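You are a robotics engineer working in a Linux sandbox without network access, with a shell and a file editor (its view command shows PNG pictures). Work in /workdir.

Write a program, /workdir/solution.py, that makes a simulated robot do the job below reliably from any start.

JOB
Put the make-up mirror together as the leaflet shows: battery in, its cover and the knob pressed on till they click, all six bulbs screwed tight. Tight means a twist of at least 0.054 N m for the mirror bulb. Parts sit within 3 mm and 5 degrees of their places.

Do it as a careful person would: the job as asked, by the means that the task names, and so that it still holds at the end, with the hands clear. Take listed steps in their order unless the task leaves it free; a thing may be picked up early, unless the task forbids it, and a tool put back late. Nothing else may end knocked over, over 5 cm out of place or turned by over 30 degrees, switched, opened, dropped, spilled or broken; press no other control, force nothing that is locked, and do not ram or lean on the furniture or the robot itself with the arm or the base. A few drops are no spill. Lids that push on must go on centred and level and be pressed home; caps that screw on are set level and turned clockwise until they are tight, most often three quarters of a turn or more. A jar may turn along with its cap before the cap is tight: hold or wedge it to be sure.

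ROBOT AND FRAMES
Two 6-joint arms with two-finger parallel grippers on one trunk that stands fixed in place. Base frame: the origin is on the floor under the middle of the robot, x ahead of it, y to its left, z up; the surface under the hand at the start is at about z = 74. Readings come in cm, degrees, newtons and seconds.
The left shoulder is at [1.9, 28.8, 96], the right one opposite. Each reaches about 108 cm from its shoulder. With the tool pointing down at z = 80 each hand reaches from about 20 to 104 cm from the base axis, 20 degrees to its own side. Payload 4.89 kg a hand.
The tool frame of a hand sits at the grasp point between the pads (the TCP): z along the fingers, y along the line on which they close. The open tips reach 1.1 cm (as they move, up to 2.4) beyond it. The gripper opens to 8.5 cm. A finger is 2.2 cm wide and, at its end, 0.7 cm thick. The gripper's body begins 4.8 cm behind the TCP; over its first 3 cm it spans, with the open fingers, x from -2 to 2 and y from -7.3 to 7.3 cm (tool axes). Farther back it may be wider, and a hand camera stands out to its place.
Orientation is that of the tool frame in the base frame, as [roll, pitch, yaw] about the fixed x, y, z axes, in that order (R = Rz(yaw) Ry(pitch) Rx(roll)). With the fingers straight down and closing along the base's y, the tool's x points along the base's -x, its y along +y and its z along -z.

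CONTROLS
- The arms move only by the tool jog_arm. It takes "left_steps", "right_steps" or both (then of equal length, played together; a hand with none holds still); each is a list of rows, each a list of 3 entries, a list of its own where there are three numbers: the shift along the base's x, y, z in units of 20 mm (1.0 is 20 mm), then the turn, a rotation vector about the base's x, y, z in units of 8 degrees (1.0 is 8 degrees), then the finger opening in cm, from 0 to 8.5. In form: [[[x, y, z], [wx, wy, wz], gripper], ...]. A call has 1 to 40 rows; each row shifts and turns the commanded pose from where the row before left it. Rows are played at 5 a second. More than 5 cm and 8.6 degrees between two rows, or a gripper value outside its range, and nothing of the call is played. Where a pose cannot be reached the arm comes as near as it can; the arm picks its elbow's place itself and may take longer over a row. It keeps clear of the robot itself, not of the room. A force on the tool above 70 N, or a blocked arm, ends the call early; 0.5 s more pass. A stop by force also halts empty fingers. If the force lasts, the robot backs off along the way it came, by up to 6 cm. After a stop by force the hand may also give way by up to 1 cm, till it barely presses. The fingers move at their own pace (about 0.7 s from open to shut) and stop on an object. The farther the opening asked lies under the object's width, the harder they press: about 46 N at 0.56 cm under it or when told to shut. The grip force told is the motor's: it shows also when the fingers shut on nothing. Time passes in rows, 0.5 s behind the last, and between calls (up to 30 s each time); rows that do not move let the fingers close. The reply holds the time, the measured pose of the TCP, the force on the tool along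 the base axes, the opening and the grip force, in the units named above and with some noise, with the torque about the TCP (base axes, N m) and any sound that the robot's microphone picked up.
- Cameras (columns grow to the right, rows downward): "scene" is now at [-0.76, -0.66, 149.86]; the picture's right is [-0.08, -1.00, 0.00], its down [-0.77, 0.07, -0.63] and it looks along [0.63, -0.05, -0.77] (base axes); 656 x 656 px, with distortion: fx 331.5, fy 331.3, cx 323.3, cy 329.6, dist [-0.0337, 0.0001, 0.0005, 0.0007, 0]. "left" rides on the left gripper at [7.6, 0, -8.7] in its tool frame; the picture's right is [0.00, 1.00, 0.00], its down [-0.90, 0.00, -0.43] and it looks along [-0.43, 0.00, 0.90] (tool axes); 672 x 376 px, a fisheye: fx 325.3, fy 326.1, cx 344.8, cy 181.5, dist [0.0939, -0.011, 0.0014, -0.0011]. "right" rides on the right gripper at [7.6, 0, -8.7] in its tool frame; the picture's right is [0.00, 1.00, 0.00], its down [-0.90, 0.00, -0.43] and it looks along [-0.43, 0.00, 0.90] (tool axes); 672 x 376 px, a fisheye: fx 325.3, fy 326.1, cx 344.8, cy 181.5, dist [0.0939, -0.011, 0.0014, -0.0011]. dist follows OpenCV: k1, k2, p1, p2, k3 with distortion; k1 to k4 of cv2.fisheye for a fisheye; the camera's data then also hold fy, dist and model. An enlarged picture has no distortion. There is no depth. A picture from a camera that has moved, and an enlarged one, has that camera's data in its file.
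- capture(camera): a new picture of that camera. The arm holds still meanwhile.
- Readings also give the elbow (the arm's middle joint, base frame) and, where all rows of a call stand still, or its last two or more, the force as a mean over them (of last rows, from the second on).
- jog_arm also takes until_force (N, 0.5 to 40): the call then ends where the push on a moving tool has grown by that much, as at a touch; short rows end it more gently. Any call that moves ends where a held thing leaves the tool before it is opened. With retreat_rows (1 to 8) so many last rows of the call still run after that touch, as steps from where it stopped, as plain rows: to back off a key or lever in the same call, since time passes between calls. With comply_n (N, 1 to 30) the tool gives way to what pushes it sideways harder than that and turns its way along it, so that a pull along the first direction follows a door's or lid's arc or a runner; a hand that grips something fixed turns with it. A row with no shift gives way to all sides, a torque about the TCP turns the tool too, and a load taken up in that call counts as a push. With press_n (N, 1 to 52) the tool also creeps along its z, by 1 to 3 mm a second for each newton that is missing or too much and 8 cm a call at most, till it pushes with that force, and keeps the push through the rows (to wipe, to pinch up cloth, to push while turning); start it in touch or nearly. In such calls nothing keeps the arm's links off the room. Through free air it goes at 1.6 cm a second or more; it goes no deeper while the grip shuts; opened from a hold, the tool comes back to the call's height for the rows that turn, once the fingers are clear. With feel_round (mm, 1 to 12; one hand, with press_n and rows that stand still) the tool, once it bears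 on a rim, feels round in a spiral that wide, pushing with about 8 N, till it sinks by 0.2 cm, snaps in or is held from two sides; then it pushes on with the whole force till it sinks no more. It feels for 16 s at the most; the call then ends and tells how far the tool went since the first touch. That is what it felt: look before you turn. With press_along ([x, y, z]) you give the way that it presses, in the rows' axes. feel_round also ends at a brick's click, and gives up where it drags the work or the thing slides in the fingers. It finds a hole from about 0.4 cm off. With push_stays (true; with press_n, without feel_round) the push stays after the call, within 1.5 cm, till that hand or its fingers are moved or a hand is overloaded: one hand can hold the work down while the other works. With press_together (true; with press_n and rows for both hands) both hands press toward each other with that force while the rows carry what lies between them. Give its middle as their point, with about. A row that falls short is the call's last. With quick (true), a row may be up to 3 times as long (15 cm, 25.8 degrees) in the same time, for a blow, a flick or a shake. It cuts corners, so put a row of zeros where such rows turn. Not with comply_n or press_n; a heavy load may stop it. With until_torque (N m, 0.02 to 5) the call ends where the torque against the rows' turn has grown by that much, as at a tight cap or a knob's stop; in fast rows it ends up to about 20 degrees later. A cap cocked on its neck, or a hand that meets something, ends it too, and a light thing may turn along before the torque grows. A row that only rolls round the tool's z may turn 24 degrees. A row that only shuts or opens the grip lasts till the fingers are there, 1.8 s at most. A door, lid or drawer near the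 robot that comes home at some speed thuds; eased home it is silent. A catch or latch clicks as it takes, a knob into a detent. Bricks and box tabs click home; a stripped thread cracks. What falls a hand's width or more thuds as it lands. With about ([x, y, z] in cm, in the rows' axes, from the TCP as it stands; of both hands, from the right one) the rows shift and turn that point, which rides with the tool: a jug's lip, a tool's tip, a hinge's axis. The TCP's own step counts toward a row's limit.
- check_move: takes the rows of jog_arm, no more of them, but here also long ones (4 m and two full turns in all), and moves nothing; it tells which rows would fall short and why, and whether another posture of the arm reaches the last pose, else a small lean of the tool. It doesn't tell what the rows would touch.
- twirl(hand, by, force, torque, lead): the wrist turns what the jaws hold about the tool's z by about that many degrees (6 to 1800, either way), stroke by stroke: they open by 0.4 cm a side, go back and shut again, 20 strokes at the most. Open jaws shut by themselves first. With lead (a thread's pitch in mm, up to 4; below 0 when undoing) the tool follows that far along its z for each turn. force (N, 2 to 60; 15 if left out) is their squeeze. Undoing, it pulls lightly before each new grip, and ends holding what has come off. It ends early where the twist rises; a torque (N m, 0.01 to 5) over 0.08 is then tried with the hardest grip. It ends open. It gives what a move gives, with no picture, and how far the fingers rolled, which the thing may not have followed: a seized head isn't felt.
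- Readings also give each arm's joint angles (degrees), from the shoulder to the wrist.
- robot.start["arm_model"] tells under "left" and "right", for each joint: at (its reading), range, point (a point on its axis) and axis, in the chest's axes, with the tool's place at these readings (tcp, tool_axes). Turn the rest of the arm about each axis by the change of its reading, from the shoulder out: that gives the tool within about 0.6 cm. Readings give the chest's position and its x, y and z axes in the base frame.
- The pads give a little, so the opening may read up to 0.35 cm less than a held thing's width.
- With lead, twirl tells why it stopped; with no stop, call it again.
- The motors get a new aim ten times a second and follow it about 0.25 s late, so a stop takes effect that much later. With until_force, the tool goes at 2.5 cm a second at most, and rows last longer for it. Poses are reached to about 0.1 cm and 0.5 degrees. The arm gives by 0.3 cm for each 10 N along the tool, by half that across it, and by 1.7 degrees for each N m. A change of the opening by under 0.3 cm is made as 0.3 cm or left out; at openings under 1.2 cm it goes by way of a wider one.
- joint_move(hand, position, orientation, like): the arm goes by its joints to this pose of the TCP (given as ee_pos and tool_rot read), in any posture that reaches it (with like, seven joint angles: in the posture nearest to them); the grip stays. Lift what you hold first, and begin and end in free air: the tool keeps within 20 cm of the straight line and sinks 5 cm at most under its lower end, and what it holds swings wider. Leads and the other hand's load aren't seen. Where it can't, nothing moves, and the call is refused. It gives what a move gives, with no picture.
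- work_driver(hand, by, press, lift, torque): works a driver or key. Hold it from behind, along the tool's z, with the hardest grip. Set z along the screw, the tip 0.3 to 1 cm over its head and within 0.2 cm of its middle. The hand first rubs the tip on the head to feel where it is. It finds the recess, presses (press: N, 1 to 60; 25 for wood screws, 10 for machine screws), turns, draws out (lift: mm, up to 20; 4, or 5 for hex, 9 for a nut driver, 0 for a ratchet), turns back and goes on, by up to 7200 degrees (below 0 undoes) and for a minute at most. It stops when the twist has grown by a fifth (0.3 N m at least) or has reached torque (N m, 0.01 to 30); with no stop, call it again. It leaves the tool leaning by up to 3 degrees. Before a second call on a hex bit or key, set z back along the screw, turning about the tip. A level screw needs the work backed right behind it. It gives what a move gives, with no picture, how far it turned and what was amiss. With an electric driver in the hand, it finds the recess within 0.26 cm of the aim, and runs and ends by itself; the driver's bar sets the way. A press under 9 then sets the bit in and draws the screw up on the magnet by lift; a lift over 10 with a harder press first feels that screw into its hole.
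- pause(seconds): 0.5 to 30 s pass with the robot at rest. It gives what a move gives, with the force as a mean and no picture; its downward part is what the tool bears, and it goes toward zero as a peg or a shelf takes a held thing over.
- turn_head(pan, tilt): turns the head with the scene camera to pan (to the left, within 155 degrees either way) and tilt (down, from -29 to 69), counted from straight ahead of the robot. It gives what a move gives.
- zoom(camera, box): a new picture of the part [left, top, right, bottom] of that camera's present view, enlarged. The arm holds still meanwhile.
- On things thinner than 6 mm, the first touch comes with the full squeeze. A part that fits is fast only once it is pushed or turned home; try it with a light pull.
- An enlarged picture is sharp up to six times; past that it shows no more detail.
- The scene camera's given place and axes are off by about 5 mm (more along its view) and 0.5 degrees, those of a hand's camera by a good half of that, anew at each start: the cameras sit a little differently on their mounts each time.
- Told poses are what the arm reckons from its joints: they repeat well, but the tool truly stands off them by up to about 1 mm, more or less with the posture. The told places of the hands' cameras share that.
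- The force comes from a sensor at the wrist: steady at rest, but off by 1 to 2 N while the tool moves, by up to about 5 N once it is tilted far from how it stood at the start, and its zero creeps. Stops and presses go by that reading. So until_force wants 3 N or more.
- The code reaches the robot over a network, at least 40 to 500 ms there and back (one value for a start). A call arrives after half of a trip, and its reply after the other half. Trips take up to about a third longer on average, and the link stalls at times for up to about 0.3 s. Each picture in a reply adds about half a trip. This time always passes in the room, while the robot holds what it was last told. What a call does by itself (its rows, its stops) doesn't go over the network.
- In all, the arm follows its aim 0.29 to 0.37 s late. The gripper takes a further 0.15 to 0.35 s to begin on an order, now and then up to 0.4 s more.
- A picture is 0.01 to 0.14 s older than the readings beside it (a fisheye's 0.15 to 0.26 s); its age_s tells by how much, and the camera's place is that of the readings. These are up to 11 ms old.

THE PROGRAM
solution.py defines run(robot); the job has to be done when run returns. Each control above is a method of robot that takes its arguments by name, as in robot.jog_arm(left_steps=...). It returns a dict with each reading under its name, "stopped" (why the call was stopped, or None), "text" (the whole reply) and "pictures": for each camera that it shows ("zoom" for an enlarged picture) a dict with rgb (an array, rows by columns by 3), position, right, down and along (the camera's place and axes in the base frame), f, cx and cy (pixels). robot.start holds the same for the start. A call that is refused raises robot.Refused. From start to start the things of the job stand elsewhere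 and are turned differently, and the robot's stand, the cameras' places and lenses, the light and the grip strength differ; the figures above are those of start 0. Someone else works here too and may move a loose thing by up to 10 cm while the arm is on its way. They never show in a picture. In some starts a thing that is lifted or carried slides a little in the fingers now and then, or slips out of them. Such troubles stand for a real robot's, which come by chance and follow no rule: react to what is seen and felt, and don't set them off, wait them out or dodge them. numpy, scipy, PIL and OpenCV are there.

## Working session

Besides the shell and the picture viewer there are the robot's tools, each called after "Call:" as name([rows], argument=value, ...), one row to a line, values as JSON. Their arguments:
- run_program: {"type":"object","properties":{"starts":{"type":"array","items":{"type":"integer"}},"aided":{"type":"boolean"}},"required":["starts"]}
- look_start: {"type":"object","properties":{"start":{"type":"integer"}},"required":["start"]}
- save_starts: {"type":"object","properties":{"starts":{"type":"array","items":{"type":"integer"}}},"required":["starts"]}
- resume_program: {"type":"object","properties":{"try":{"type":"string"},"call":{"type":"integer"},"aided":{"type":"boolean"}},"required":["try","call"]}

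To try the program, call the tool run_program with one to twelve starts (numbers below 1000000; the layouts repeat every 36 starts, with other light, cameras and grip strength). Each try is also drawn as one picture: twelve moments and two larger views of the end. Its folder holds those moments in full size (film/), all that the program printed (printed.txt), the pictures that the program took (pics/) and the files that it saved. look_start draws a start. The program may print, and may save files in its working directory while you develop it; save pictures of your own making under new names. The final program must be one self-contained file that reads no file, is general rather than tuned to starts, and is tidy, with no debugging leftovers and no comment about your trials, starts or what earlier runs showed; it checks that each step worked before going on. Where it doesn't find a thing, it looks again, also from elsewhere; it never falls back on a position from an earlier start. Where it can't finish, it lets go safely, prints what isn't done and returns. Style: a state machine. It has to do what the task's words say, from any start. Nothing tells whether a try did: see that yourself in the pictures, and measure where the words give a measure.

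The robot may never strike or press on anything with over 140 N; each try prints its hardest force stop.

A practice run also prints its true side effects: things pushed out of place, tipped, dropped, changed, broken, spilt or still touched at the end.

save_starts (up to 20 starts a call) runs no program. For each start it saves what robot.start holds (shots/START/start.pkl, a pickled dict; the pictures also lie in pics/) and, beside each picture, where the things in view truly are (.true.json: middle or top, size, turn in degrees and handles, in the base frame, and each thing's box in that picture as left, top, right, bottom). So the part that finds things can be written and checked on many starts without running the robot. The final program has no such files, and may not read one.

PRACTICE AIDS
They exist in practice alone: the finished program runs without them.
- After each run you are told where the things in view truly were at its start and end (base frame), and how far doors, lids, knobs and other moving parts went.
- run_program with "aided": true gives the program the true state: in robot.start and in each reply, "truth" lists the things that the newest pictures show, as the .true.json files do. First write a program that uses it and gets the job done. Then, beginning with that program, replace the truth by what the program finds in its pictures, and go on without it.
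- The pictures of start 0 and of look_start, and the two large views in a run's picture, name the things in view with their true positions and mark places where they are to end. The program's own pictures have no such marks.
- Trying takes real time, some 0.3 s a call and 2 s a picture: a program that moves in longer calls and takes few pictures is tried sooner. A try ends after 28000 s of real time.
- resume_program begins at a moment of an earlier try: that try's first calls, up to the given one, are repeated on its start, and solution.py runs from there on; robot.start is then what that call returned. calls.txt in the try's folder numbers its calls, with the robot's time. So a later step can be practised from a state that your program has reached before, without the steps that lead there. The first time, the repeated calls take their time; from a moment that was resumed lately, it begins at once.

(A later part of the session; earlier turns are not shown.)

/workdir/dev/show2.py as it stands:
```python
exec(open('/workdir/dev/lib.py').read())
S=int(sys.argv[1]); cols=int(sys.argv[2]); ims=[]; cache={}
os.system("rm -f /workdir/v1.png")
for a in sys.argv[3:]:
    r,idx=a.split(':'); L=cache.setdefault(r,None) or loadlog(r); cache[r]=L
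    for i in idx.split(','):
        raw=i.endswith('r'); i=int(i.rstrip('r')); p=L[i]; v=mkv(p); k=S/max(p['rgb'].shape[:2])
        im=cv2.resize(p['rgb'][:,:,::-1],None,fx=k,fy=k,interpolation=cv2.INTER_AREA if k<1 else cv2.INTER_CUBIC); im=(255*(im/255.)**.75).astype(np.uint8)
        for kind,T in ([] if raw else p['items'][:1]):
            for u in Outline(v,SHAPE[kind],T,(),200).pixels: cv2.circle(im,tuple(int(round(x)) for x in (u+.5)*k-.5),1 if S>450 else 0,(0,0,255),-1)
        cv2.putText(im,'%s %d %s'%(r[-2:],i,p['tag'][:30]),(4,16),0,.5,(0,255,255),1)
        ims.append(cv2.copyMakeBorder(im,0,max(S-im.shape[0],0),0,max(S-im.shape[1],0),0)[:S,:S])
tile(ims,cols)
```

Call:
run_program(starts=[72,75,76,78,83,85,87,89,91,74,79,82], aided=true)

```text
start 72: the program ran to its end; ended at 556 s after 236 calls; force stops 0; side effects: none; picture: runs/029_start72/film.png
truly, at the start (base frame, cm): mirror battery middle [73.4, 12.6, 75.8], turned -20.0 degrees; mirror frame middle [93.7, 23.0, 78.7], turned -135.0 degrees; battery cover middle [54.2, -5.1, 76.0], turned 63.0 degrees; dimmer knob middle [55.9, 8.2, 75.3], turned -31.0 degrees; mirror bulb middle [65.7, -3.1, 76.5], turned 74.0 degrees; mirror bulb middle [43.4, -13.9, 75.7], turned 101.0 degrees; mirror bulb middle [64.8, -18.2, 76.5], turned 159.0 degrees; mirror bulb middle [79.9, -11.0, 76.5], turned -134.0 degrees; mirror bulb middle [70.7, -28.5, 75.5], turned -7.0 degrees; mirror bulb middle [51.7, -28.6, 75.5], turned -32.0 degrees; mirror parts board middle [77.4, 6.0, 76.0], turned -135.0 degrees; mirror foot middle [79.6, 2.5, 77.4], turned -135.0 degrees
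truly, at the end (base frame, cm): mirror frame middle [93.7, 23.0, 78.7], turned -135.0 degrees; battery cover middle [80.3, 7.4, 77.7], turned 45.0 degrees; dimmer knob middle [73.2, 0.3, 77.5], turned -117.0 degrees; mirror bulb middle [65.7, -3.2, 76.5], turned 74.0 degrees; mirror bulb middle [43.4, -13.9, 75.7], turned 101.0 degrees; mirror bulb middle [64.8, -18.2, 76.5], turned 159.0 degrees; mirror bulb middle [79.9, -11.0, 76.5], turned -134.0 degrees; mirror bulb middle [70.7, -28.5, 75.5], turned -7.0 degrees; mirror bulb middle [51.7, -28.6, 75.5], turned -32.0 degrees
DROP battery
insert_battery: the battery is no longer held
DROP cover
press_cover: the cover is no longer held
DROP cover
press_cover: the cover is no longer held
press_cover: the cover could not be brought into its place
recover: the cover could not be brought into its place
recover: the cover could not be brought into its place
recover: the cover could not be brought into its place
recover: the cover had to be set down
DROP knob
press_knob: the knob is no longer held
DROP knob
press_knob: the knob is no longer held
Not done: frame, bulb 1, bulb 2, bulb 3, bulb 4, bulb 5, bulb 6

start 75: the program ran to its end; ended at 482 s after 220 calls; force stops 0; side effects: none; picture: runs/029_start75/film.png
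truly, at the start (base frame, cm): mirror battery middle [70.9, 25.9, 75.8], turned 101.0 degrees; mirror frame middle [97.2, 40.6, 78.7], turned -135.0 degrees; battery cover middle [74.6, -22.8, 75.2], turned 129.0 degrees; dimmer knob middle [77.9, 30.8, 75.6], turned 89.0 degrees; mirror bulb middle [67.9, 12.5, 76.6], turned 153.0 degrees; mirror bulb middle [84.8, -13.8, 75.7], turned -42.0 degrees; mirror bulb middle [56.5, -4.0, 75.7], turned 171.0 degrees; mirror bulb middle [96.1, 19.7, 76.5], turned 80.0 degrees; mirror bulb middle [56.9, 12.4, 76.5], turned 32.0 degrees; mirror bulb middle [55.1, 3.3, 76.5], turned 140.0 degrees; mirror parts board middle [81.0, 23.7, 76.0], turned -135.0 degrees; mirror foot middle [83.1, 20.1, 77.4], turned -135.0 degrees
truly, at the end (base frame, cm): mirror frame middle [97.2, 40.6, 78.7], turned -135.0 degrees; battery cover middle [83.8, 25.1, 77.7], turned -135.0 degrees; dimmer knob middle [76.8, 18.0, 77.5], turned 88.0 degrees; mirror bulb middle [68.1, 12.7, 76.6], turned 97.0 degrees; mirror bulb middle [84.8, -13.8, 75.7], turned -42.0 degrees; mirror bulb middle [56.5, -4.0, 75.7], turned 170.0 degrees; mirror bulb middle [96.1, 19.7, 76.5], turned 80.0 degrees; mirror bulb middle [56.9, 12.4, 76.5], turned 32.0 degrees; mirror bulb middle [55.2, 3.3, 76.5], turned 140.0 degrees
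DROP battery
insert_battery: the battery is no longer held
DROP cover
press_cover: the cover is no longer held
DROP cover
press_cover: the cover is no longer held
DROP knob
press_knob: the knob is no longer held
DROP knob
press_knob: the knob is no longer held
Not done: frame, bulb 1, bulb 2, bulb 3, bulb 4, bulb 5, bulb 6

start 76: the program ran to its end; ended at 784 s after 331 calls; force stops 0; side effects: none; picture: runs/029_start76/film.png
truly, at the start (base frame, cm): mirror battery middle [73.6, 24.2, 75.8], turned 80.0 degrees; mirror frame middle [97.2, 33.6, 78.7], turned -135.0 degrees; battery cover middle [57.1, 6.5, 76.0], turned 147.0 degrees; dimmer knob middle [58.9, 18.3, 75.3], turned 143.0 degrees; mirror bulb middle [68.3, 1.6, 76.6], turned 180.0 degrees; mirror bulb middle [49.4, -6.0, 75.7], turned 32.0 degrees; mirror bulb middle [73.9, -11.2, 76.3], turned -106.0 degrees; mirror bulb middle [75.8, 0.8, 76.5], turned 55.0 degrees; mirror bulb middle [59.6, -15.4, 75.7], turned -51.0 degrees; mirror bulb middle [54.7, -10.8, 75.7], turned -57.0 degrees; mirror leaflet middle [96.4, -7.8, 87.3], turned -135.0 degrees; mirror parts board middle [81.0, 16.6, 76.0], turned -135.0 degrees; mirror foot middle [83.1, 13.1, 77.4], turned -135.0 degrees
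truly, at the end (base frame, cm): mirror frame middle [97.3, 33.6, 78.7], turned -135.0 degrees; battery cover middle [83.8, 18.0, 77.7], turned 45.0 degrees; dimmer knob middle [76.8, 10.9, 77.5], turned -117.0 degrees; mirror bulb middle [68.3, 1.6, 76.6], turned -180.0 degrees; mirror bulb middle [49.4, -6.0, 75.7], turned 32.0 degrees; mirror bulb middle [74.0, -11.2, 76.3], turned -106.0 degrees; mirror bulb middle [75.8, 0.7, 76.5], turned 55.0 degrees; mirror bulb middle [59.6, -15.4, 75.7], turned -51.0 degrees; mirror bulb middle [54.7, -10.8, 75.7], turned -57.0 degrees
DROP battery
insert_battery: the battery is no longer held
DROP cover
press_cover: the cover is no longer held
DROP cover
press_cover: the cover is no longer held
DROP knob
press_knob: the knob is no longer held
DROP knob
press_knob: the knob is no longer held
press_knob: the knob cannot be made out between the fingers
recover: the knob cannot be made out between the fingers
press_knob: the knob is not where it was
press_knob: the right hand was stopped on its way: stopped in row 8 (right hand): the held thing left the tool; the commanded pose is now the measured one
recover: the knob is no longer held
Not done: frame, bulb 1, bulb 2, bulb 3, bulb 4, bulb 5, bulb 6

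start 78: the program ran to its end; ended at 405 s after 186 calls; force stops 0; side effects: none; picture: runs/029_start78/film.png
truly, at the start (base frame, cm): mirror battery middle [32.5, 4.6, 75.8], turned -80.0 degrees; mirror frame middle [40.0, 42.5, 78.7], turned -90.0 degrees; battery cover middle [26.4, -8.4, 76.0], turned -177.0 degrees; dimmer knob middle [29.8, 36.4, 75.6], turned -20.0 degrees; mirror bulb middle [26.7, 10.0, 76.5], turned 62.0 degrees; mirror bulb middle [48.6, -5.8, 76.5], turned -7.0 degrees; mirror bulb middle [39.8, -6.0, 76.5], turned 27.0 degrees; mirror bulb middle [53.5, 3.5, 76.5], turned -13.0 degrees; mirror bulb middle [30.7, -25.9, 75.7], turned 46.0 degrees; mirror bulb middle [58.2, -17.0, 75.7], turned 56.0 degrees; mirror leaflet middle [68.6, 13.4, 87.3], turned -88.0 degrees; mirror foot middle [44.5, 18.0, 77.4], turned -90.0 degrees; mirror parts board middle [40.5, 19.0, 76.0], turned -90.0 degrees
truly, at the end (base frame, cm): mirror frame middle [40.0, 42.5, 78.7], turned -90.0 degrees; battery cover middle [41.5, 22.0, 77.7], turned -90.0 degrees; dimmer knob middle [41.5, 12.0, 77.5], turned -82.0 degrees; mirror bulb middle [26.7, 10.0, 76.5], turned 62.0 degrees; mirror bulb middle [48.6, -5.8, 76.5], turned -7.0 degrees; mirror bulb middle [39.8, -6.0, 76.5], turned 27.0 degrees; mirror bulb middle [53.5, 3.5, 76.5], turned -13.0 degrees; mirror bulb middle [30.7, -25.9, 75.7], turned 46.0 degrees; mirror bulb middle [58.2, -17.0, 75.7], turned 56.0 degrees
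DROP battery
insert_battery: the battery is no longer held
DROP cover
press_cover: the cover is no longer held
DROP cover
press_cover: the cover is no longer held
DROP knob
press_knob: the knob is no longer held
DROP knob
press_knob: the knob is no longer held
Not done: frame, bulb 1, bulb 2, bulb 3, bulb 4, bulb 5, bulb 6

start 83: the program ran to its end; ended at 423 s after 184 calls; force stops 0; side effects: none; picture: runs/029_start83/film.png
truly, at the start (base frame, cm): mirror battery middle [35.5, 55.6, 75.8], turned -134.0 degrees; mirror frame middle [50.0, 77.5, 78.7], turned -90.0 degrees; battery cover middle [38.3, 17.2, 75.9], turned -28.0 degrees; dimmer knob middle [43.6, 52.4, 75.6], turned -132.0 degrees; mirror bulb middle [46.8, 36.6, 76.5], turned 14.0 degrees; mirror bulb middle [46.6, 19.7, 76.5], turned -92.0 degrees; mirror bulb middle [56.5, 22.4, 76.5], turned 141.0 degrees; mirror bulb middle [65.0, 47.7, 76.5], turned -39.0 degrees; mirror bulb middle [56.0, 28.3, 76.5], turned -72.0 degrees; mirror bulb middle [44.0, 27.0, 76.5], turned -108.0 degrees; mirror parts board middle [50.5, 54.0, 76.0], turned -90.0 degrees; mirror foot middle [54.5, 53.0, 77.4], turned -90.0 degrees
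truly, at the end (base frame, cm): mirror frame middle [50.0, 77.5, 78.7], turned -90.0 degrees; battery cover middle [51.5, 57.0, 77.7], turned 90.0 degrees; dimmer knob middle [51.5, 47.0, 77.5], turned -161.0 degrees; mirror bulb middle [46.8, 36.6, 76.5], turned 14.0 degrees; mirror bulb middle [46.6, 19.7, 76.5], turned -92.0 degrees; mirror bulb middle [56.5, 22.4, 76.5], turned 141.0 degrees; mirror bulb middle [65.0, 47.7, 76.5], turned -39.0 degrees; mirror bulb middle [56.0, 28.3, 76.5], turned -72.0 degrees; mirror bulb middle [44.0, 27.0, 76.5], turned -108.0 degrees
DROP battery
insert_battery: the battery is no longer held
DROP cover
press_cover: the cover is no longer held
DROP cover
press_cover: the cover is no longer held
DROP knob
press_knob: the knob is no longer held
DROP knob
press_knob: the knob is no longer held
Not done: frame, bulb 1, bulb 2, bulb 3, bulb 4, bulb 5, bulb 6

start 85: the program ran to its end; ended at 735 s after 336 calls; force stops 0; side effects: none; picture: runs/029_start85/film.png
truly, at the start (base frame, cm): mirror battery middle [38.4, 42.4, 75.8], turned -18.0 degrees; mirror frame middle [45.0, 82.5, 78.7], turned -90.0 degrees; battery cover middle [33.0, 34.2, 76.0], turned -15.0 degrees; dimmer knob middle [29.7, 63.2, 75.6], turned -103.0 degrees; mirror bulb middle [36.8, 55.7, 76.5], turned -39.0 degrees; mirror bulb middle [38.1, 23.5, 76.5], turned 27.0 degrees; mirror bulb middle [63.4, 29.2, 75.7], turned 163.0 degrees; mirror bulb middle [62.5, 36.3, 75.7], turned -24.0 degrees; mirror bulb middle [59.3, 19.3, 75.5], turned -91.0 degrees; mirror bulb middle [48.2, 11.2, 75.5], turned 179.0 degrees; mirror foot middle [49.5, 58.0, 77.4], turned -90.0 degrees; mirror parts board middle [45.5,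 59.0, 76.0], turned -90.0 degrees; mirror leaflet middle [74.9, 68.8, 87.3], turned -90.0 degrees
truly, at the end (base frame, cm): mirror frame middle [45.0, 82.5, 78.7], turned -90.0 degrees; battery cover middle [46.5, 62.0, 77.7], turned 90.0 degrees; dimmer knob middle [46.5, 52.0, 77.5], turned 129.0 degrees; mirror bulb middle [36.1, 51.2, 76.5], turned -1.0 degrees; mirror bulb middle [38.1, 24.4, 76.5], turned 86.0 degrees; mirror bulb middle [63.4, 29.2, 75.7], turned 163.0 degrees; mirror bulb middle [62.5, 36.1, 75.7], turned -76.0 degrees; mirror bulb middle [59.3, 19.3, 75.5], turned -91.0 degrees; mirror bulb middle [48.2, 11.2, 75.5], turned 179.0 degrees
insert_battery: the battery is no longer held
DROP battery
insert_battery: the battery is no longer held
DROP cover
press_cover: the cover is no longer held
DROP cover
press_cover: the cover is no longer held
DROP knob
press_knob: the knob is no longer held
press_knob: the knob is no longer held
survey: the left hand was stopped on its way: stopped in row 3 (left hand): the held thing left the tool; the commanded pose is now the measured one
press_knob: the knob lies differently from what was planned for
DROP knob
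press_knob: the knob is no longer held
Not done: frame, bulb 1, bulb 2, bulb 3, bulb 4, bulb 5, bulb 6

start 87: the program ran to its end; ended at 849 s after 351 calls; force stops 0; side effects: none; picture: runs/029_start87/film.png
truly, at the start (base frame, cm): mirror battery middle [79.8, 27.0, 75.8], turned 54.0 degrees; mirror frame middle [104.3, 33.6, 78.7], turned -135.0 degrees; battery cover middle [73.3, -22.9, 75.2], turned -33.0 degrees; dimmer knob middle [84.4, 21.3, 75.6], turned 85.0 degrees; mirror bulb middle [85.3, 31.6, 76.5], turned 65.0 degrees; mirror bulb middle [52.7, -9.5, 75.5], turned -14.0 degrees; mirror bulb middle [61.6, -23.0, 75.7], turned -129.0 degrees; mirror bulb middle [88.5, -6.9, 75.7], turned -115.0 degrees; mirror bulb middle [72.4, -9.2, 76.5], turned -153.0 degrees; mirror bulb middle [63.2, -11.9, 75.7], turned 130.0 degrees; mirror parts board middle [88.0, 16.6, 76.0], turned -135.0 degrees; mirror foot middle [90.2, 13.1, 77.4], turned -135.0 degrees
truly, at the end (base frame, cm): mirror frame middle [104.3, 33.6, 78.7], turned -135.0 degrees; battery cover middle [90.7, 17.4, 77.7], turned 43.0 degrees; dimmer knob middle [83.4, 10.6, 77.5], turned 96.0 degrees; mirror bulb middle [85.3, 31.6, 76.5], turned 65.0 degrees; mirror bulb middle [52.7, -9.5, 75.5], turned -14.0 degrees; mirror bulb middle [61.6, -23.0, 75.7], turned -129.0 degrees; mirror bulb middle [88.5, -6.9, 75.7], turned -115.0 degrees; mirror bulb middle [72.4, -9.2, 76.5], turned -153.0 degrees; mirror bulb middle [63.2, -11.9, 75.7], turned 130.0 degrees
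DROP battery
insert_battery: the battery is no longer held
DROP cover
press_cover: the cover is no longer held
DROP cover
press_cover: the cover is no longer held
press_cover: the cover could not be brought into its place
recover: the cover could not be brought into its place
recover: the cover could not be brought into its place
recover: the cover could not be brought into its place
recover: the cover had to be set down
press_cover: the cover is not where it was
press_cover: the cover lies differently: the fingers met something
press_cover: the cover lies differently from what was planned for
DROP knob
press_knob: the knob is no longer held
DROP knob
press_knob: the knob is no longer held
Not done: frame, bulb 1, bulb 2, bulb 3, bulb 4, bulb 5, bulb 6

start 89: the program ran to its end; ended at 465 s after 230 calls; force stops 0; side effects: none; picture: runs/029_start89/film.png
truly, at the start (base frame, cm): mirror battery middle [31.4, 10.0, 75.8], turned -106.0 degrees; mirror frame middle [40.0, 42.5, 78.7], turned -90.0 degrees; battery cover middle [35.2, -7.4, 76.0], turned -159.0 degrees; dimmer knob middle [28.1, 17.6, 75.6], turned -147.0 degrees; mirror bulb middle [41.0, 5.0, 76.5], turned 27.0 degrees; mirror bulb middle [58.9, -7.2, 75.7], turned 45.0 degrees; mirror bulb middle [36.2, -18.9, 75.7], turned -130.0 degrees; mirror bulb middle [54.6, 0.4, 76.5], turned 163.0 degrees; mirror bulb middle [48.9, -19.0, 75.5], turned -66.0 degrees; mirror bulb middle [29.0, -28.3, 75.5], turned 120.0 degrees; mirror leaflet middle [69.2, 28.1, 87.3], turned -87.0 degrees; mirror foot middle [44.5, 18.0, 77.4], turned -90.0 degrees; mirror parts board middle [40.5, 19.0, 76.0], turned -90.0 degrees
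truly, at the end (base frame, cm): mirror frame middle [40.0, 42.5, 78.7], turned -90.0 degrees; battery cover middle [41.5, 22.0, 77.7], turned -89.0 degrees; dimmer knob middle [41.5, 12.0, 77.5], turned -157.0 degrees; mirror bulb middle [41.0, 5.7, 76.5], turned 94.0 degrees; mirror bulb middle [58.9, -7.2, 75.7], turned 45.0 degrees; mirror bulb middle [36.2, -18.9, 75.7], turned -130.0 degrees; mirror bulb middle [54.5, 1.1, 76.5], turned 98.0 degrees; mirror bulb middle [48.9, -19.0, 75.5], turned -66.0 degrees; mirror bulb middle [29.0, -28.3, 75.5], turned 120.0 degrees
DROP battery
insert_battery: the battery is no longer held
DROP cover
press_cover: the cover is no longer held
DROP cover
press_cover: the cover is no longer held
DROP knob
press_knob: the knob is no longer held
DROP knob
press_knob: the knob is no longer held
Not done: frame, bulb 1, bulb 2, bulb 3, bulb 4, bulb 5, bulb 6

start 91: the program ran to its end; ended at 420 s after 199 calls; force stops 0; side effects: none; picture: runs/029_start91/film.png
truly, at the start (base frame, cm): mirror battery middle [80.4, 16.7, 75.8], turned -82.0 degrees; mirror frame middle [97.2, 19.4, 78.7], turned -135.0 degrees; battery cover middle [47.1, -18.1, 75.8], turned -11.0 degrees; dimmer knob middle [74.2, 5.0, 75.6], turned -178.0 degrees; mirror bulb middle [62.7, 7.5, 76.5], turned 56.0 degrees; mirror bulb middle [60.9, -35.3, 75.5], turned -164.0 degrees; mirror bulb middle [62.6, -19.2, 76.5], turned -113.0 degrees; mirror bulb middle [94.7, -4.1, 76.5], turned 143.0 degrees; mirror bulb middle [56.0, -7.3, 76.5], turned 113.0 degrees; mirror bulb middle [58.7, -24.9, 76.5], turned 69.0 degrees; mirror parts board middle [81.0, 2.5, 76.0], turned -135.0 degrees
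truly, at the end (base frame, cm): mirror battery middle [83.8, 3.9, 77.5], turned -135.0 degrees; mirror frame middle [97.2, 19.4, 78.7], turned -135.0 degrees; battery cover middle [85.0, 2.3, 78.6], turned 37.0 degrees; dimmer knob middle [75.3, 9.5, 75.6], turned -179.0 degrees; mirror bulb middle [62.7, 7.5, 76.5], turned 56.0 degrees; mirror bulb middle [60.9, -35.3, 75.5], turned -164.0 degrees; mirror bulb middle [62.6, -19.2, 76.5], turned -113.0 degrees; mirror bulb middle [70.7, -10.6, 77.8], turned 80.0 degrees; mirror bulb middle [56.0, -7.3, 76.5], turned 113.0 degrees; mirror bulb middle [58.7, -24.9, 76.5], turned 69.0 degrees
DROP battery
insert_battery: the battery is no longer held
DROP cover
press_cover: the cover is no longer held
press_cover: the cover cannot be reached
press_cover: the cover cannot be reached
press_cover: the cover cannot be reached
press_cover: the cover cannot be reached
press_cover: the cover cannot be reached
press_cover: the cover cannot be reached
press_cover: the cover cannot be reached
press_cover: the cover cannot be reached
press_cover: the cover cannot be reached
press_cover: the cover cannot be reached
press_cover: the cover cannot be reached
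press_cover: the cover cannot be reached
press_cover: the cover cannot be reached
press_cover: the cover cannot be reached
press_cover: the cover cannot be reached
press_cover: the cover cannot be reached
Not done: cover, knob, frame, bulb 1, bulb 2, bulb 3, bulb 4, bulb 5, bulb 6

start 74: the program ran to its end; ended at 499 s after 217 calls; force stops 0; side effects: none; picture: runs/029_start74/film.png
truly, at the start (base frame, cm): mirror battery middle [31.9, 1.5, 75.8], turned -114.0 degrees; mirror frame middle [45.0, 37.5, 78.7], turned -90.0 degrees; battery cover middle [40.5, -13.5, 76.0], turned -105.0 degrees; dimmer knob middle [32.7, 10.8, 75.6], turned -179.0 degrees; mirror bulb middle [33.1, -10.0, 76.5], turned -108.0 degrees; mirror bulb middle [36.9, -21.5, 76.5], turned 30.0 degrees; mirror bulb middle [52.9, -12.0, 76.5], turned -7.0 degrees; mirror bulb middle [60.7, 4.2, 76.5], turned -62.0 degrees; mirror bulb middle [58.8, -12.0, 76.5], turned 113.0 degrees; mirror bulb middle [60.0, -20.5, 76.5], turned -106.0 degrees; mirror leaflet middle [75.8, 13.5, 87.3], turned -91.0 degrees; mirror foot middle [49.5, 13.0, 77.4], turned -90.0 degrees; mirror parts board middle [45.5, 14.0, 76.0], turned -90.0 degrees
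truly, at the end (base frame, cm): mirror frame middle [45.0, 37.5, 78.7], turned -90.0 degrees; battery cover middle [46.5, 17.0, 77.7], turned 90.0 degrees; dimmer knob middle [46.5, 7.0, 77.5], turned -175.0 degrees; mirror bulb middle [33.2, -10.0, 76.5], turned -108.0 degrees; mirror bulb middle [36.9, -21.5, 76.5], turned 30.0 degrees; mirror bulb middle [52.9, -12.0, 76.5], turned -7.0 degrees; mirror bulb middle [63.9, -0.1, 75.5], turned -2.0 degrees; mirror bulb middle [58.8, -12.0, 76.5], turned 113.0 degrees; mirror bulb middle [60.0, -20.5, 76.5], turned -106.0 degrees
DROP battery
insert_battery: the battery is no longer held
DROP cover
press_cover: the cover is no longer held
DROP cover
press_cover: the cover is no longer held
DROP knob
press_knob: the knob is no longer held
DROP knob
press_knob: the knob is no longer held
Not done: frame, bulb 1, bulb 2, bulb 3, bulb 4, bulb 5, bulb 6

start 79: the program ran to its end; ended at 557 s after 256 calls; force stops 0; side effects: none; picture: runs/029_start79/film.png
truly, at the start (base frame, cm): mirror battery middle [57.7, 17.6, 75.6], turned -161.0 degrees; mirror frame middle [97.2, 33.6, 78.7], turned -135.0 degrees; battery cover middle [71.2, -18.9, 75.8], turned -75.0 degrees; dimmer knob middle [74.1, 18.2, 75.6], turned 179.0 degrees; mirror bulb middle [75.1, 28.2, 76.5], turned 66.0 degrees; mirror bulb middle [56.9, -3.9, 76.5], turned 67.0 degrees; mirror bulb middle [48.5, -3.5, 75.7], turned 169.0 degrees; mirror bulb middle [76.6, -8.5, 76.5], turned -73.0 degrees; mirror bulb middle [67.1, -10.4, 76.7], turned 64.0 degrees; mirror bulb middle [53.9, -9.7, 75.7], turned 57.0 degrees; mirror parts board middle [81.0, 16.6, 76.0], turned -135.0 degrees; mirror foot middle [83.1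, 13.1, 77.4], turned -135.0 degrees
truly, at the end (base frame, cm): mirror frame middle [97.2, 33.6, 78.7], turned -135.0 degrees; battery cover middle [83.8, 18.0, 77.7], turned -135.0 degrees; dimmer knob middle [76.8, 11.0, 77.5], turned -172.0 degrees; mirror bulb middle [65.4, -1.7, 77.8], turned 136.0 degrees; mirror bulb middle [57.6, -4.1, 76.5], turned -21.0 degrees; mirror bulb middle [48.4, -3.3, 75.7], turned 115.0 degrees; mirror bulb middle [77.4, -8.5, 76.5], turned 4.0 degrees; mirror bulb middle [67.4, -10.5, 76.6], turned 5.0 degrees; mirror bulb middle [53.9, -9.7, 75.7], turned 57.0 degrees
DROP battery
insert_battery: the battery is no longer held
DROP cover
press_cover: the cover is no longer held
press_cover: the cover cannot be reached
DROP cover
press_cover: the cover is no longer held
DROP knob
press_knob: the knob is no longer held
DROP knob
press_knob: the knob is no longer held
Not done: frame, bulb 1, bulb 2, bulb 3, bulb 4, bulb 5, bulb 6

start 82: the program ran to its end; ended at 424 s after 198 calls; force stops 0; side effects: none; picture: runs/029_start82/film.png
truly, at the start (base frame, cm): mirror battery middle [72.2, 22.5, 75.8], turned 111.0 degrees; mirror frame middle [97.2, 26.5, 78.7], turned -135.0 degrees; battery cover middle [47.6, -9.8, 75.9], turned -70.0 degrees; dimmer knob middle [63.6, 2.5, 75.6], turned 123.0 degrees; mirror bulb middle [67.1, 18.1, 76.5], turned 93.0 degrees; mirror bulb middle [57.4, -1.1, 76.5], turned 55.0 degrees; mirror bulb middle [70.4, -21.0, 76.5], turned 73.0 degrees; mirror bulb middle [74.9, -16.8, 76.5], turned 74.0 degrees; mirror bulb middle [71.9, -34.4, 75.7], turned 118.0 degrees; mirror bulb middle [53.0, -18.8, 75.7], turned -71.0 degrees; mirror parts board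 middle [81.0, 9.5, 76.0], turned -135.0 degrees; mirror foot middle [83.1, 6.0, 77.4], turned -135.0 degrees
truly, at the end (base frame, cm): mirror frame middle [97.3, 26.5, 78.7], turned -135.0 degrees; battery cover middle [83.8, 10.9, 77.7], turned 45.0 degrees; dimmer knob middle [76.8, 3.8, 77.5], turned -120.0 degrees; mirror bulb middle [67.6, 18.6, 76.5], turned 43.0 degrees; mirror bulb middle [57.2, -0.4, 76.5], turned 103.0 degrees; mirror bulb middle [69.7, -20.6, 76.5], turned 150.0 degrees; mirror bulb middle [74.5, -16.2, 76.5], turned 127.0 degrees; mirror bulb middle [71.9, -34.4, 75.7], turned 118.0 degrees; mirror bulb middle [53.0, -18.8, 75.7], turned -71.0 degrees
DROP battery
insert_battery: the battery is no longer held
DROP cover
press_cover: the cover is no longer held
DROP cover
press_cover: the cover is no longer held
DROP knob
press_knob: the knob is no longer held
DROP knob
press_knob: the knob is no longer held
Not done: frame, bulb 1, bulb 2, bulb 3, bulb 4, bulb 5, bulb 6
```

```bash
cd /workdir; f(){ s=$1; n=$(grep -n "$2" runs/029_start$s/notes.txt | head -1 | cut -d: -f1); echo == $s; sed -n "$((n-$3)),$((n+$4))p" runs/029_start$s/notes.txt | grep -v "TEXT.*\(times\|taken\)" | cut -c1-200; }; f 72 "could not be brought" 12 2; f 87 "could not be brought" 10 2; f 76 "cannot be made out" 8 22; f 91 "cannot be reached" 5 4; f 85 "in row 3 (left hand): the held" 12 3; grep "take" runs/029_start74/notes.txt | grep -v TEXT
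```

```text
== 72
295 c124 DROP cover
299 c126 SETBACK press_cover the cover is no longer held
303 c129 survey [-4.18 -4.08] #28
303 c130 recognise cover 0.80 [78.70 9.29 78.75]@39 |cov err [-0.60 0.89 0.15] tilt 29/90 #29
303 c130 take cover left 2.03 1.94 1.00 -20.00 None
322 c134 again cover 0.57 [0.07 -0.63 0.48 6.87 5.00 0.23] |cov err [-0.53 0.26 0.63] tilt 29/98 #30
329 c137 gripped cover 7.64 41.80 [2.90 2.70 -0.90]
334 c140 held cover 0.14 0.66 [0.25 0.01 0.00 -0.01 -0.01 0.15] [0.14 -0.00 0.15 -0.02 -26.76 0.39] |cov err [-0.34 0.42 0.75] tilt 37/89 |cov err [-0.29 0.38 0.58] tilt 37/116 #31
334 c140 SETBACK press_cover the cover could not be brought into its place
334 c140 SETBACK recover the cover could not be brought into its place
334 c140 SETBACK recover the cover could not be brought into its place
== 87
353 c149 held cover 0.67 0.65 [-0.01 -0.03 -0.01 0.02 0.07 -0.20] [-0.02 -0.03 -0.05 0.01 0.88 -0.16] |cov err [-0.06 0.11 0.01] tilt 178/0 |cov err [-0.06 0.11 0.05] tilt 178/0 #44
353 c149 base foot 0.78 [0.01 -0.01 0.00 0.00 0.00 -0.03] |foo err [-0.03 0.05 -0.00] tilt 0/0 #45
360 c153 above [0.60 -6.10 40.30] |cov err [0.01 0.16 -0.86] tilt 177/0
360 c154 TEXT stopped in row 5 (left hand): the force on the tool changed by as much as was asked; the commanded pose now lies on the row's line, as far along as the tool got
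361 c154 lowered 0.93 [0.50 0.20 -0.70] [] |cov err [0.04 0.18 -1.72] tilt 173/0
379 c155 felt 0.86 [0.41 0.29 0.86 0.10 -0.42 -0.68] [0.10 3.80 8.00] [] |cov err [0.13 0.19 -1.79] tilt 173/0
385 c159 held cover 0.12 0.40 [0.43 -0.02 0.01 -0.01 0.03 0.02] [-0.36 0.03 -1.61 0.01 3.05 0.01] |cov err [-0.18 -0.15 -1.86] tilt 173/0 |cov err [0.05 0.14 -0.10] tilt 173/3 #46
385 c159 base foot 0.80 [0.01 0.03 0.00 0.00 0.00 -0.03] |foo err [-0.02 0.08 -0.00] tilt 0/0 #47
385 c159 SETBACK press_cover the cover could not be brought into its place
385 c159 SETBACK recover the cover could not be brought into its place
385 c159 SETBACK recover the cover could not be brought into its place
== 76
560 c239 recognise knob 0.69 [81.08 10.07 77.76]@90 |kno err [-0.22 0.07 0.56] tilt 180/98 #51
560 c239 take knob left 1.30 1.15 1.00 -20.00 None
575 c243 again knob 0.53 [0.03 0.04 -0.06 0.21 -8.01 0.69] |kno err [-0.20 0.11 0.50] tilt 180/90 #52
582 c246 gripped knob 2.56 49.20 [-0.60 1.80 1.20]
589 c249 held knob 0.28 0.31 [0.08 0.00 0.00 0.00 0.00 0.00] [-0.03 -0.00 0.15 -0.00 -9.14 -0.00] |kno err [-0.09 -0.25 0.37] tilt 180/89 |kno err [0.05 -0.13 0.34] tilt 180/80 #53
589 c249 SETBACK press_knob the knob cannot be made out between the fingers
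591 c251 held knob 0.29 0.29 [0.07 0.01 0.00 -0.00 0.00 -0.00] [0.08 0.01 -0.08 -0.00 -2.78 -0.01] |kno err [-0.15 -0.18 0.41] tilt 180/89 |kno err [-0.20 -0.22 0.47] tilt 180/87 #54
591 c251 SETBACK recover the knob cannot be made out between the fingers
594 c253 held knob 0.31 0.33 [0.05 0.02 -0.00 -0.00 -0.00 -0.01] [0.02 0.01 -0.02 -0.00 -9.00 -0.00] |kno err [-0.14 -0.19 0.38] tilt 179/90 |kno err [-0.13 -0.19 0.42] tilt 179/81 #55
600 c257 above [0.30 0.70 1.40] |kno err [-0.17 -0.17 0.39] tilt 179/90
600 c258 TEXT stopped in row 14 (left hand): the force on the tool changed by as much as was asked; the commanded pose now lies on the row's line, as far along as the tool got
603 c258 lowered -0.04 [0.50 1.10 2.90] [] |kno err [-0.12 -0.17 0.36] tilt 180/89
608 c260 let go [0.20 0.60 1.00] [] |kno err [-0.19 -0.18 0.50] tilt 180/89
608 c260 take knob left 2.41 1.65 1.00 -20.00 None
616 c263 again knob 0.44 [0.03 -0.02 -0.85 0.68 0.19 0.03] |kno err [-0.16 -0.20 -0.35] tilt 180/89 #56
616 c263 SETBACK press_knob the knob is not where it was
622 c266 survey [-2.00 -13.00] #57
622 c267 recognise knob 0.55 [75.65 23.92 75.65]@0 |kno err [0.05 0.12 0.05] tilt 180/180 #58
622 c267 take knob left 2.08 1.65 1.00 -20.00 None
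636 c271 again knob 0.86 [0.10 -0.06 0.00 -0.00 0.00 0.00] |kno err [0.14 0.06 0.05] tilt 180/180 #59
644 c274 gripped knob 2.56 48.80 [-0.90 1.00 -0.90]
== 91
325 c147 above [1.30 -1.00 2.10] |bul err [-0.05 0.03 0.05] tilt 2/0
328 c148 lowered 0.03 [1.40 -1.70 5.00] [] |bul err [0.04 0.04 0.01] tilt 1/0
332 c150 let go [1.30 -1.20 2.00] [] |bul err [0.03 0.05 -0.02] tilt 0/0
332 c151 placed bulb 0.58 0.03 [0.03 -0.01 -0.01 -0.92 -0.00 0.02] |bul err [0.06 0.02 -0.03] tilt 0/0 #36
332 c151 SETBACK press_cover the cover cannot be reached
343 c154 survey [-3.52 -1.07] #37
343 c155 recognise cover 0.80 [84.91 2.21 78.53]@37 |cov err [-0.09 -0.09 -0.07] tilt 30/30 #38
== 85
347 c165 gripped knob 2.61 42.70 [-1.30 -0.70 2.10]
354 c168 held knob 0.75 0.76 [-0.05 0.05 -0.00 0.00 -0.00 0.01] [-0.11 0.06 0.09 0.00 -4.29 0.01] |kno err [-0.09 0.04 0.04] tilt 90/89 |kno err [-0.17 0.11 -0.01] tilt 90/85 #43
359 c172 above [0.60 0.40 2.80] |kno err [-0.09 0.04 0.04] tilt 90/90
359 c173 TEXT stopped in row 11 (left hand): the force on the tool changed by as much as was asked; the commanded pose now lies on the row's line, as far along as the tool got
362 c173 lowered 0.05 [1.30 1.70 3.00] [] |kno err [-0.10 0.05 0.05] tilt 90/89
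366 c175 let go [0.30 1.50 2.20] [] |kno err [-0.36 -0.25 0.00] tilt 90/89
366 c175 take knob left 2.08 1.65 1.00 -20.00 None
374 c178 again knob 0.81 [0.18 0.25 0.00 -0.00 -0.00 0.21] |kno err [-0.18 0.00 0.00] tilt 90/90 #44
382 c181 gripped knob 0.00 32.60 [-3.90 3.30 4.60]
382 c181 SETBACK press_knob the knob is no longer held
382 c182 TEXT stopped in row 3 (left hand): the held thing left the tool; the commanded pose is now the measured one
383 c182 stopped stopped in row 3 (left hand): the held thing left the tool; the commanded pose is now the measured one
383 c182 SETBACK survey the left hand was stopped on its way: stopped in row 3 (left hand): the held thing left the tool; the commanded pose is now the measured one
77 c34 take battery left 0.10 0.00 1.00 -20.00 seat
117 c49 take battery left 0.56 0.00 1.00 -20.00 seat
154 c67 take cover left 0.29 0.00 1.00 -20.00 seat
184 c81 take cover left 1.69 1.18 1.00 -20.00 None
224 c95 take cover right 2.03 1.68 1.00 10.00 None
271 c112 take cover left 0.16 0.00 1.00 -20.00 seat
308 c128 take cover left 0.14 0.00 1.00 -20.00 seat
373 c158 take knob left 0.16 0.00 1.00 -20.00 seat
402 c172 take knob left 0.06 0.00 1.00 -20.00 seat
434 c187 take knob left 0.74 0.70 1.00 -20.00 seat
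```

```bash
cd /workdir; sed -n '/DROP cover/,/c149 held/p' runs/029_start87/notes.txt | grep -v TEXT | grep "recognise\|again\|take\|DROP\|held" | cut -c1-170 | head -24; python dev/show2.py 300 4 029_start72:29,30 029_start76:51,52 029_start87:40,41,42,43 029_start91:38,39
```

```text
192 c82 DROP cover
196 c84 SETBACK press_cover the cover is no longer held
203 c88 recognise cover 0.76 [91.30 15.38 78.95]@37 |cov err [-0.10 0.08 -0.15] tilt 33/31 #27
203 c88 take cover left 1.71 0.83 1.00 -20.00 None
211 c91 again cover 0.84 [0.06 0.01 0.15 1.60 -0.53 -1.29] |cov err [-0.04 0.09 -0.00] tilt 33/32 #28
231 c99 held cover 0.80 0.81 [0.02 0.09 0.00 -0.03 -0.07 0.21] [-0.01 0.08 0.00 -0.03 -2.65 0.25] |cov err [0.04 0.11 -0.01] tilt 2/0 |cov err [0.06 0.11 -0.02] tilt 2/2 
242 c103 take cover left 0.41 0.00 1.00 -20.00 seat
251 c107 again cover 0.87 [0.02 -0.05 0.00 0.00 0.00 -0.18] |cov err [0.03 0.04 0.05] tilt 0/0 #30
266 c112 DROP cover
270 c114 SETBACK press_cover the cover is no longer held
283 c119 recognise cover 0.81 [86.06 23.88 75.67]@47 |cov err [0.16 0.18 -1.53] tilt 161/17 #32
283 c119 take cover left 2.08 1.10 1.00 -20.00 seat
293 c123 again cover 0.63 [0.02 0.03 1.30 -0.63 1.24 -0.13] |cov err [0.18 0.21 -0.23] tilt 161/19 #33
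309 c131 held cover 0.55 0.65 [-0.13 -0.04 -0.00 -0.01 0.08 0.07] [0.15 0.02 -0.37 0.00 1.81 0.07] |cov err [0.34 0.29 -0.14] tilt 180/0 |cov err [0.05 0.09 0.16] tilt 18
312 c133 held cover 0.65 0.64 [0.00 0.02 0.00 0.00 -0.02 0.02] [-0.04 0.02 0.02 0.00 0.24 0.04] |cov err [0.04 0.10 0.08] tilt 179/0 |cov err [0.07 0.13 0.07] tilt 179/0 
315 c135 held cover 0.68 0.63 [0.08 -0.01 0.01 0.01 0.15 0.01] [-0.02 -0.00 0.00 0.01 1.73 -0.04] |cov err [-0.06 0.07 0.06] tilt 179/0 |cov err [-0.00 0.13 0.09] tilt 17
346 c145 held cover 0.22 0.67 [-0.42 -0.01 -0.02 -0.01 -0.05 -0.29] [-0.15 0.03 -0.94 0.01 0.23 0.07] |cov err [0.37 0.47 -0.69] tilt 178/0 |cov err [0.01 0.15 0.15] tilt
350 c147 held cover 0.68 0.68 [0.03 0.01 0.00 0.02 0.09 -0.15] [0.03 0.01 0.01 0.02 0.32 -0.16] |cov err [-0.04 0.12 0.06] tilt 178/0 |cov err [-0.04 0.12 0.05] tilt 178/
353 c149 held cover 0.67 0.65 [-0.01 -0.03 -0.01 0.02 0.07 -0.20] [-0.02 -0.03 -0.05 0.01 0.88 -0.16] |cov err [-0.06 0.11 0.01] tilt 178/0 |cov err [-0.06 0.11 0.05] til
```

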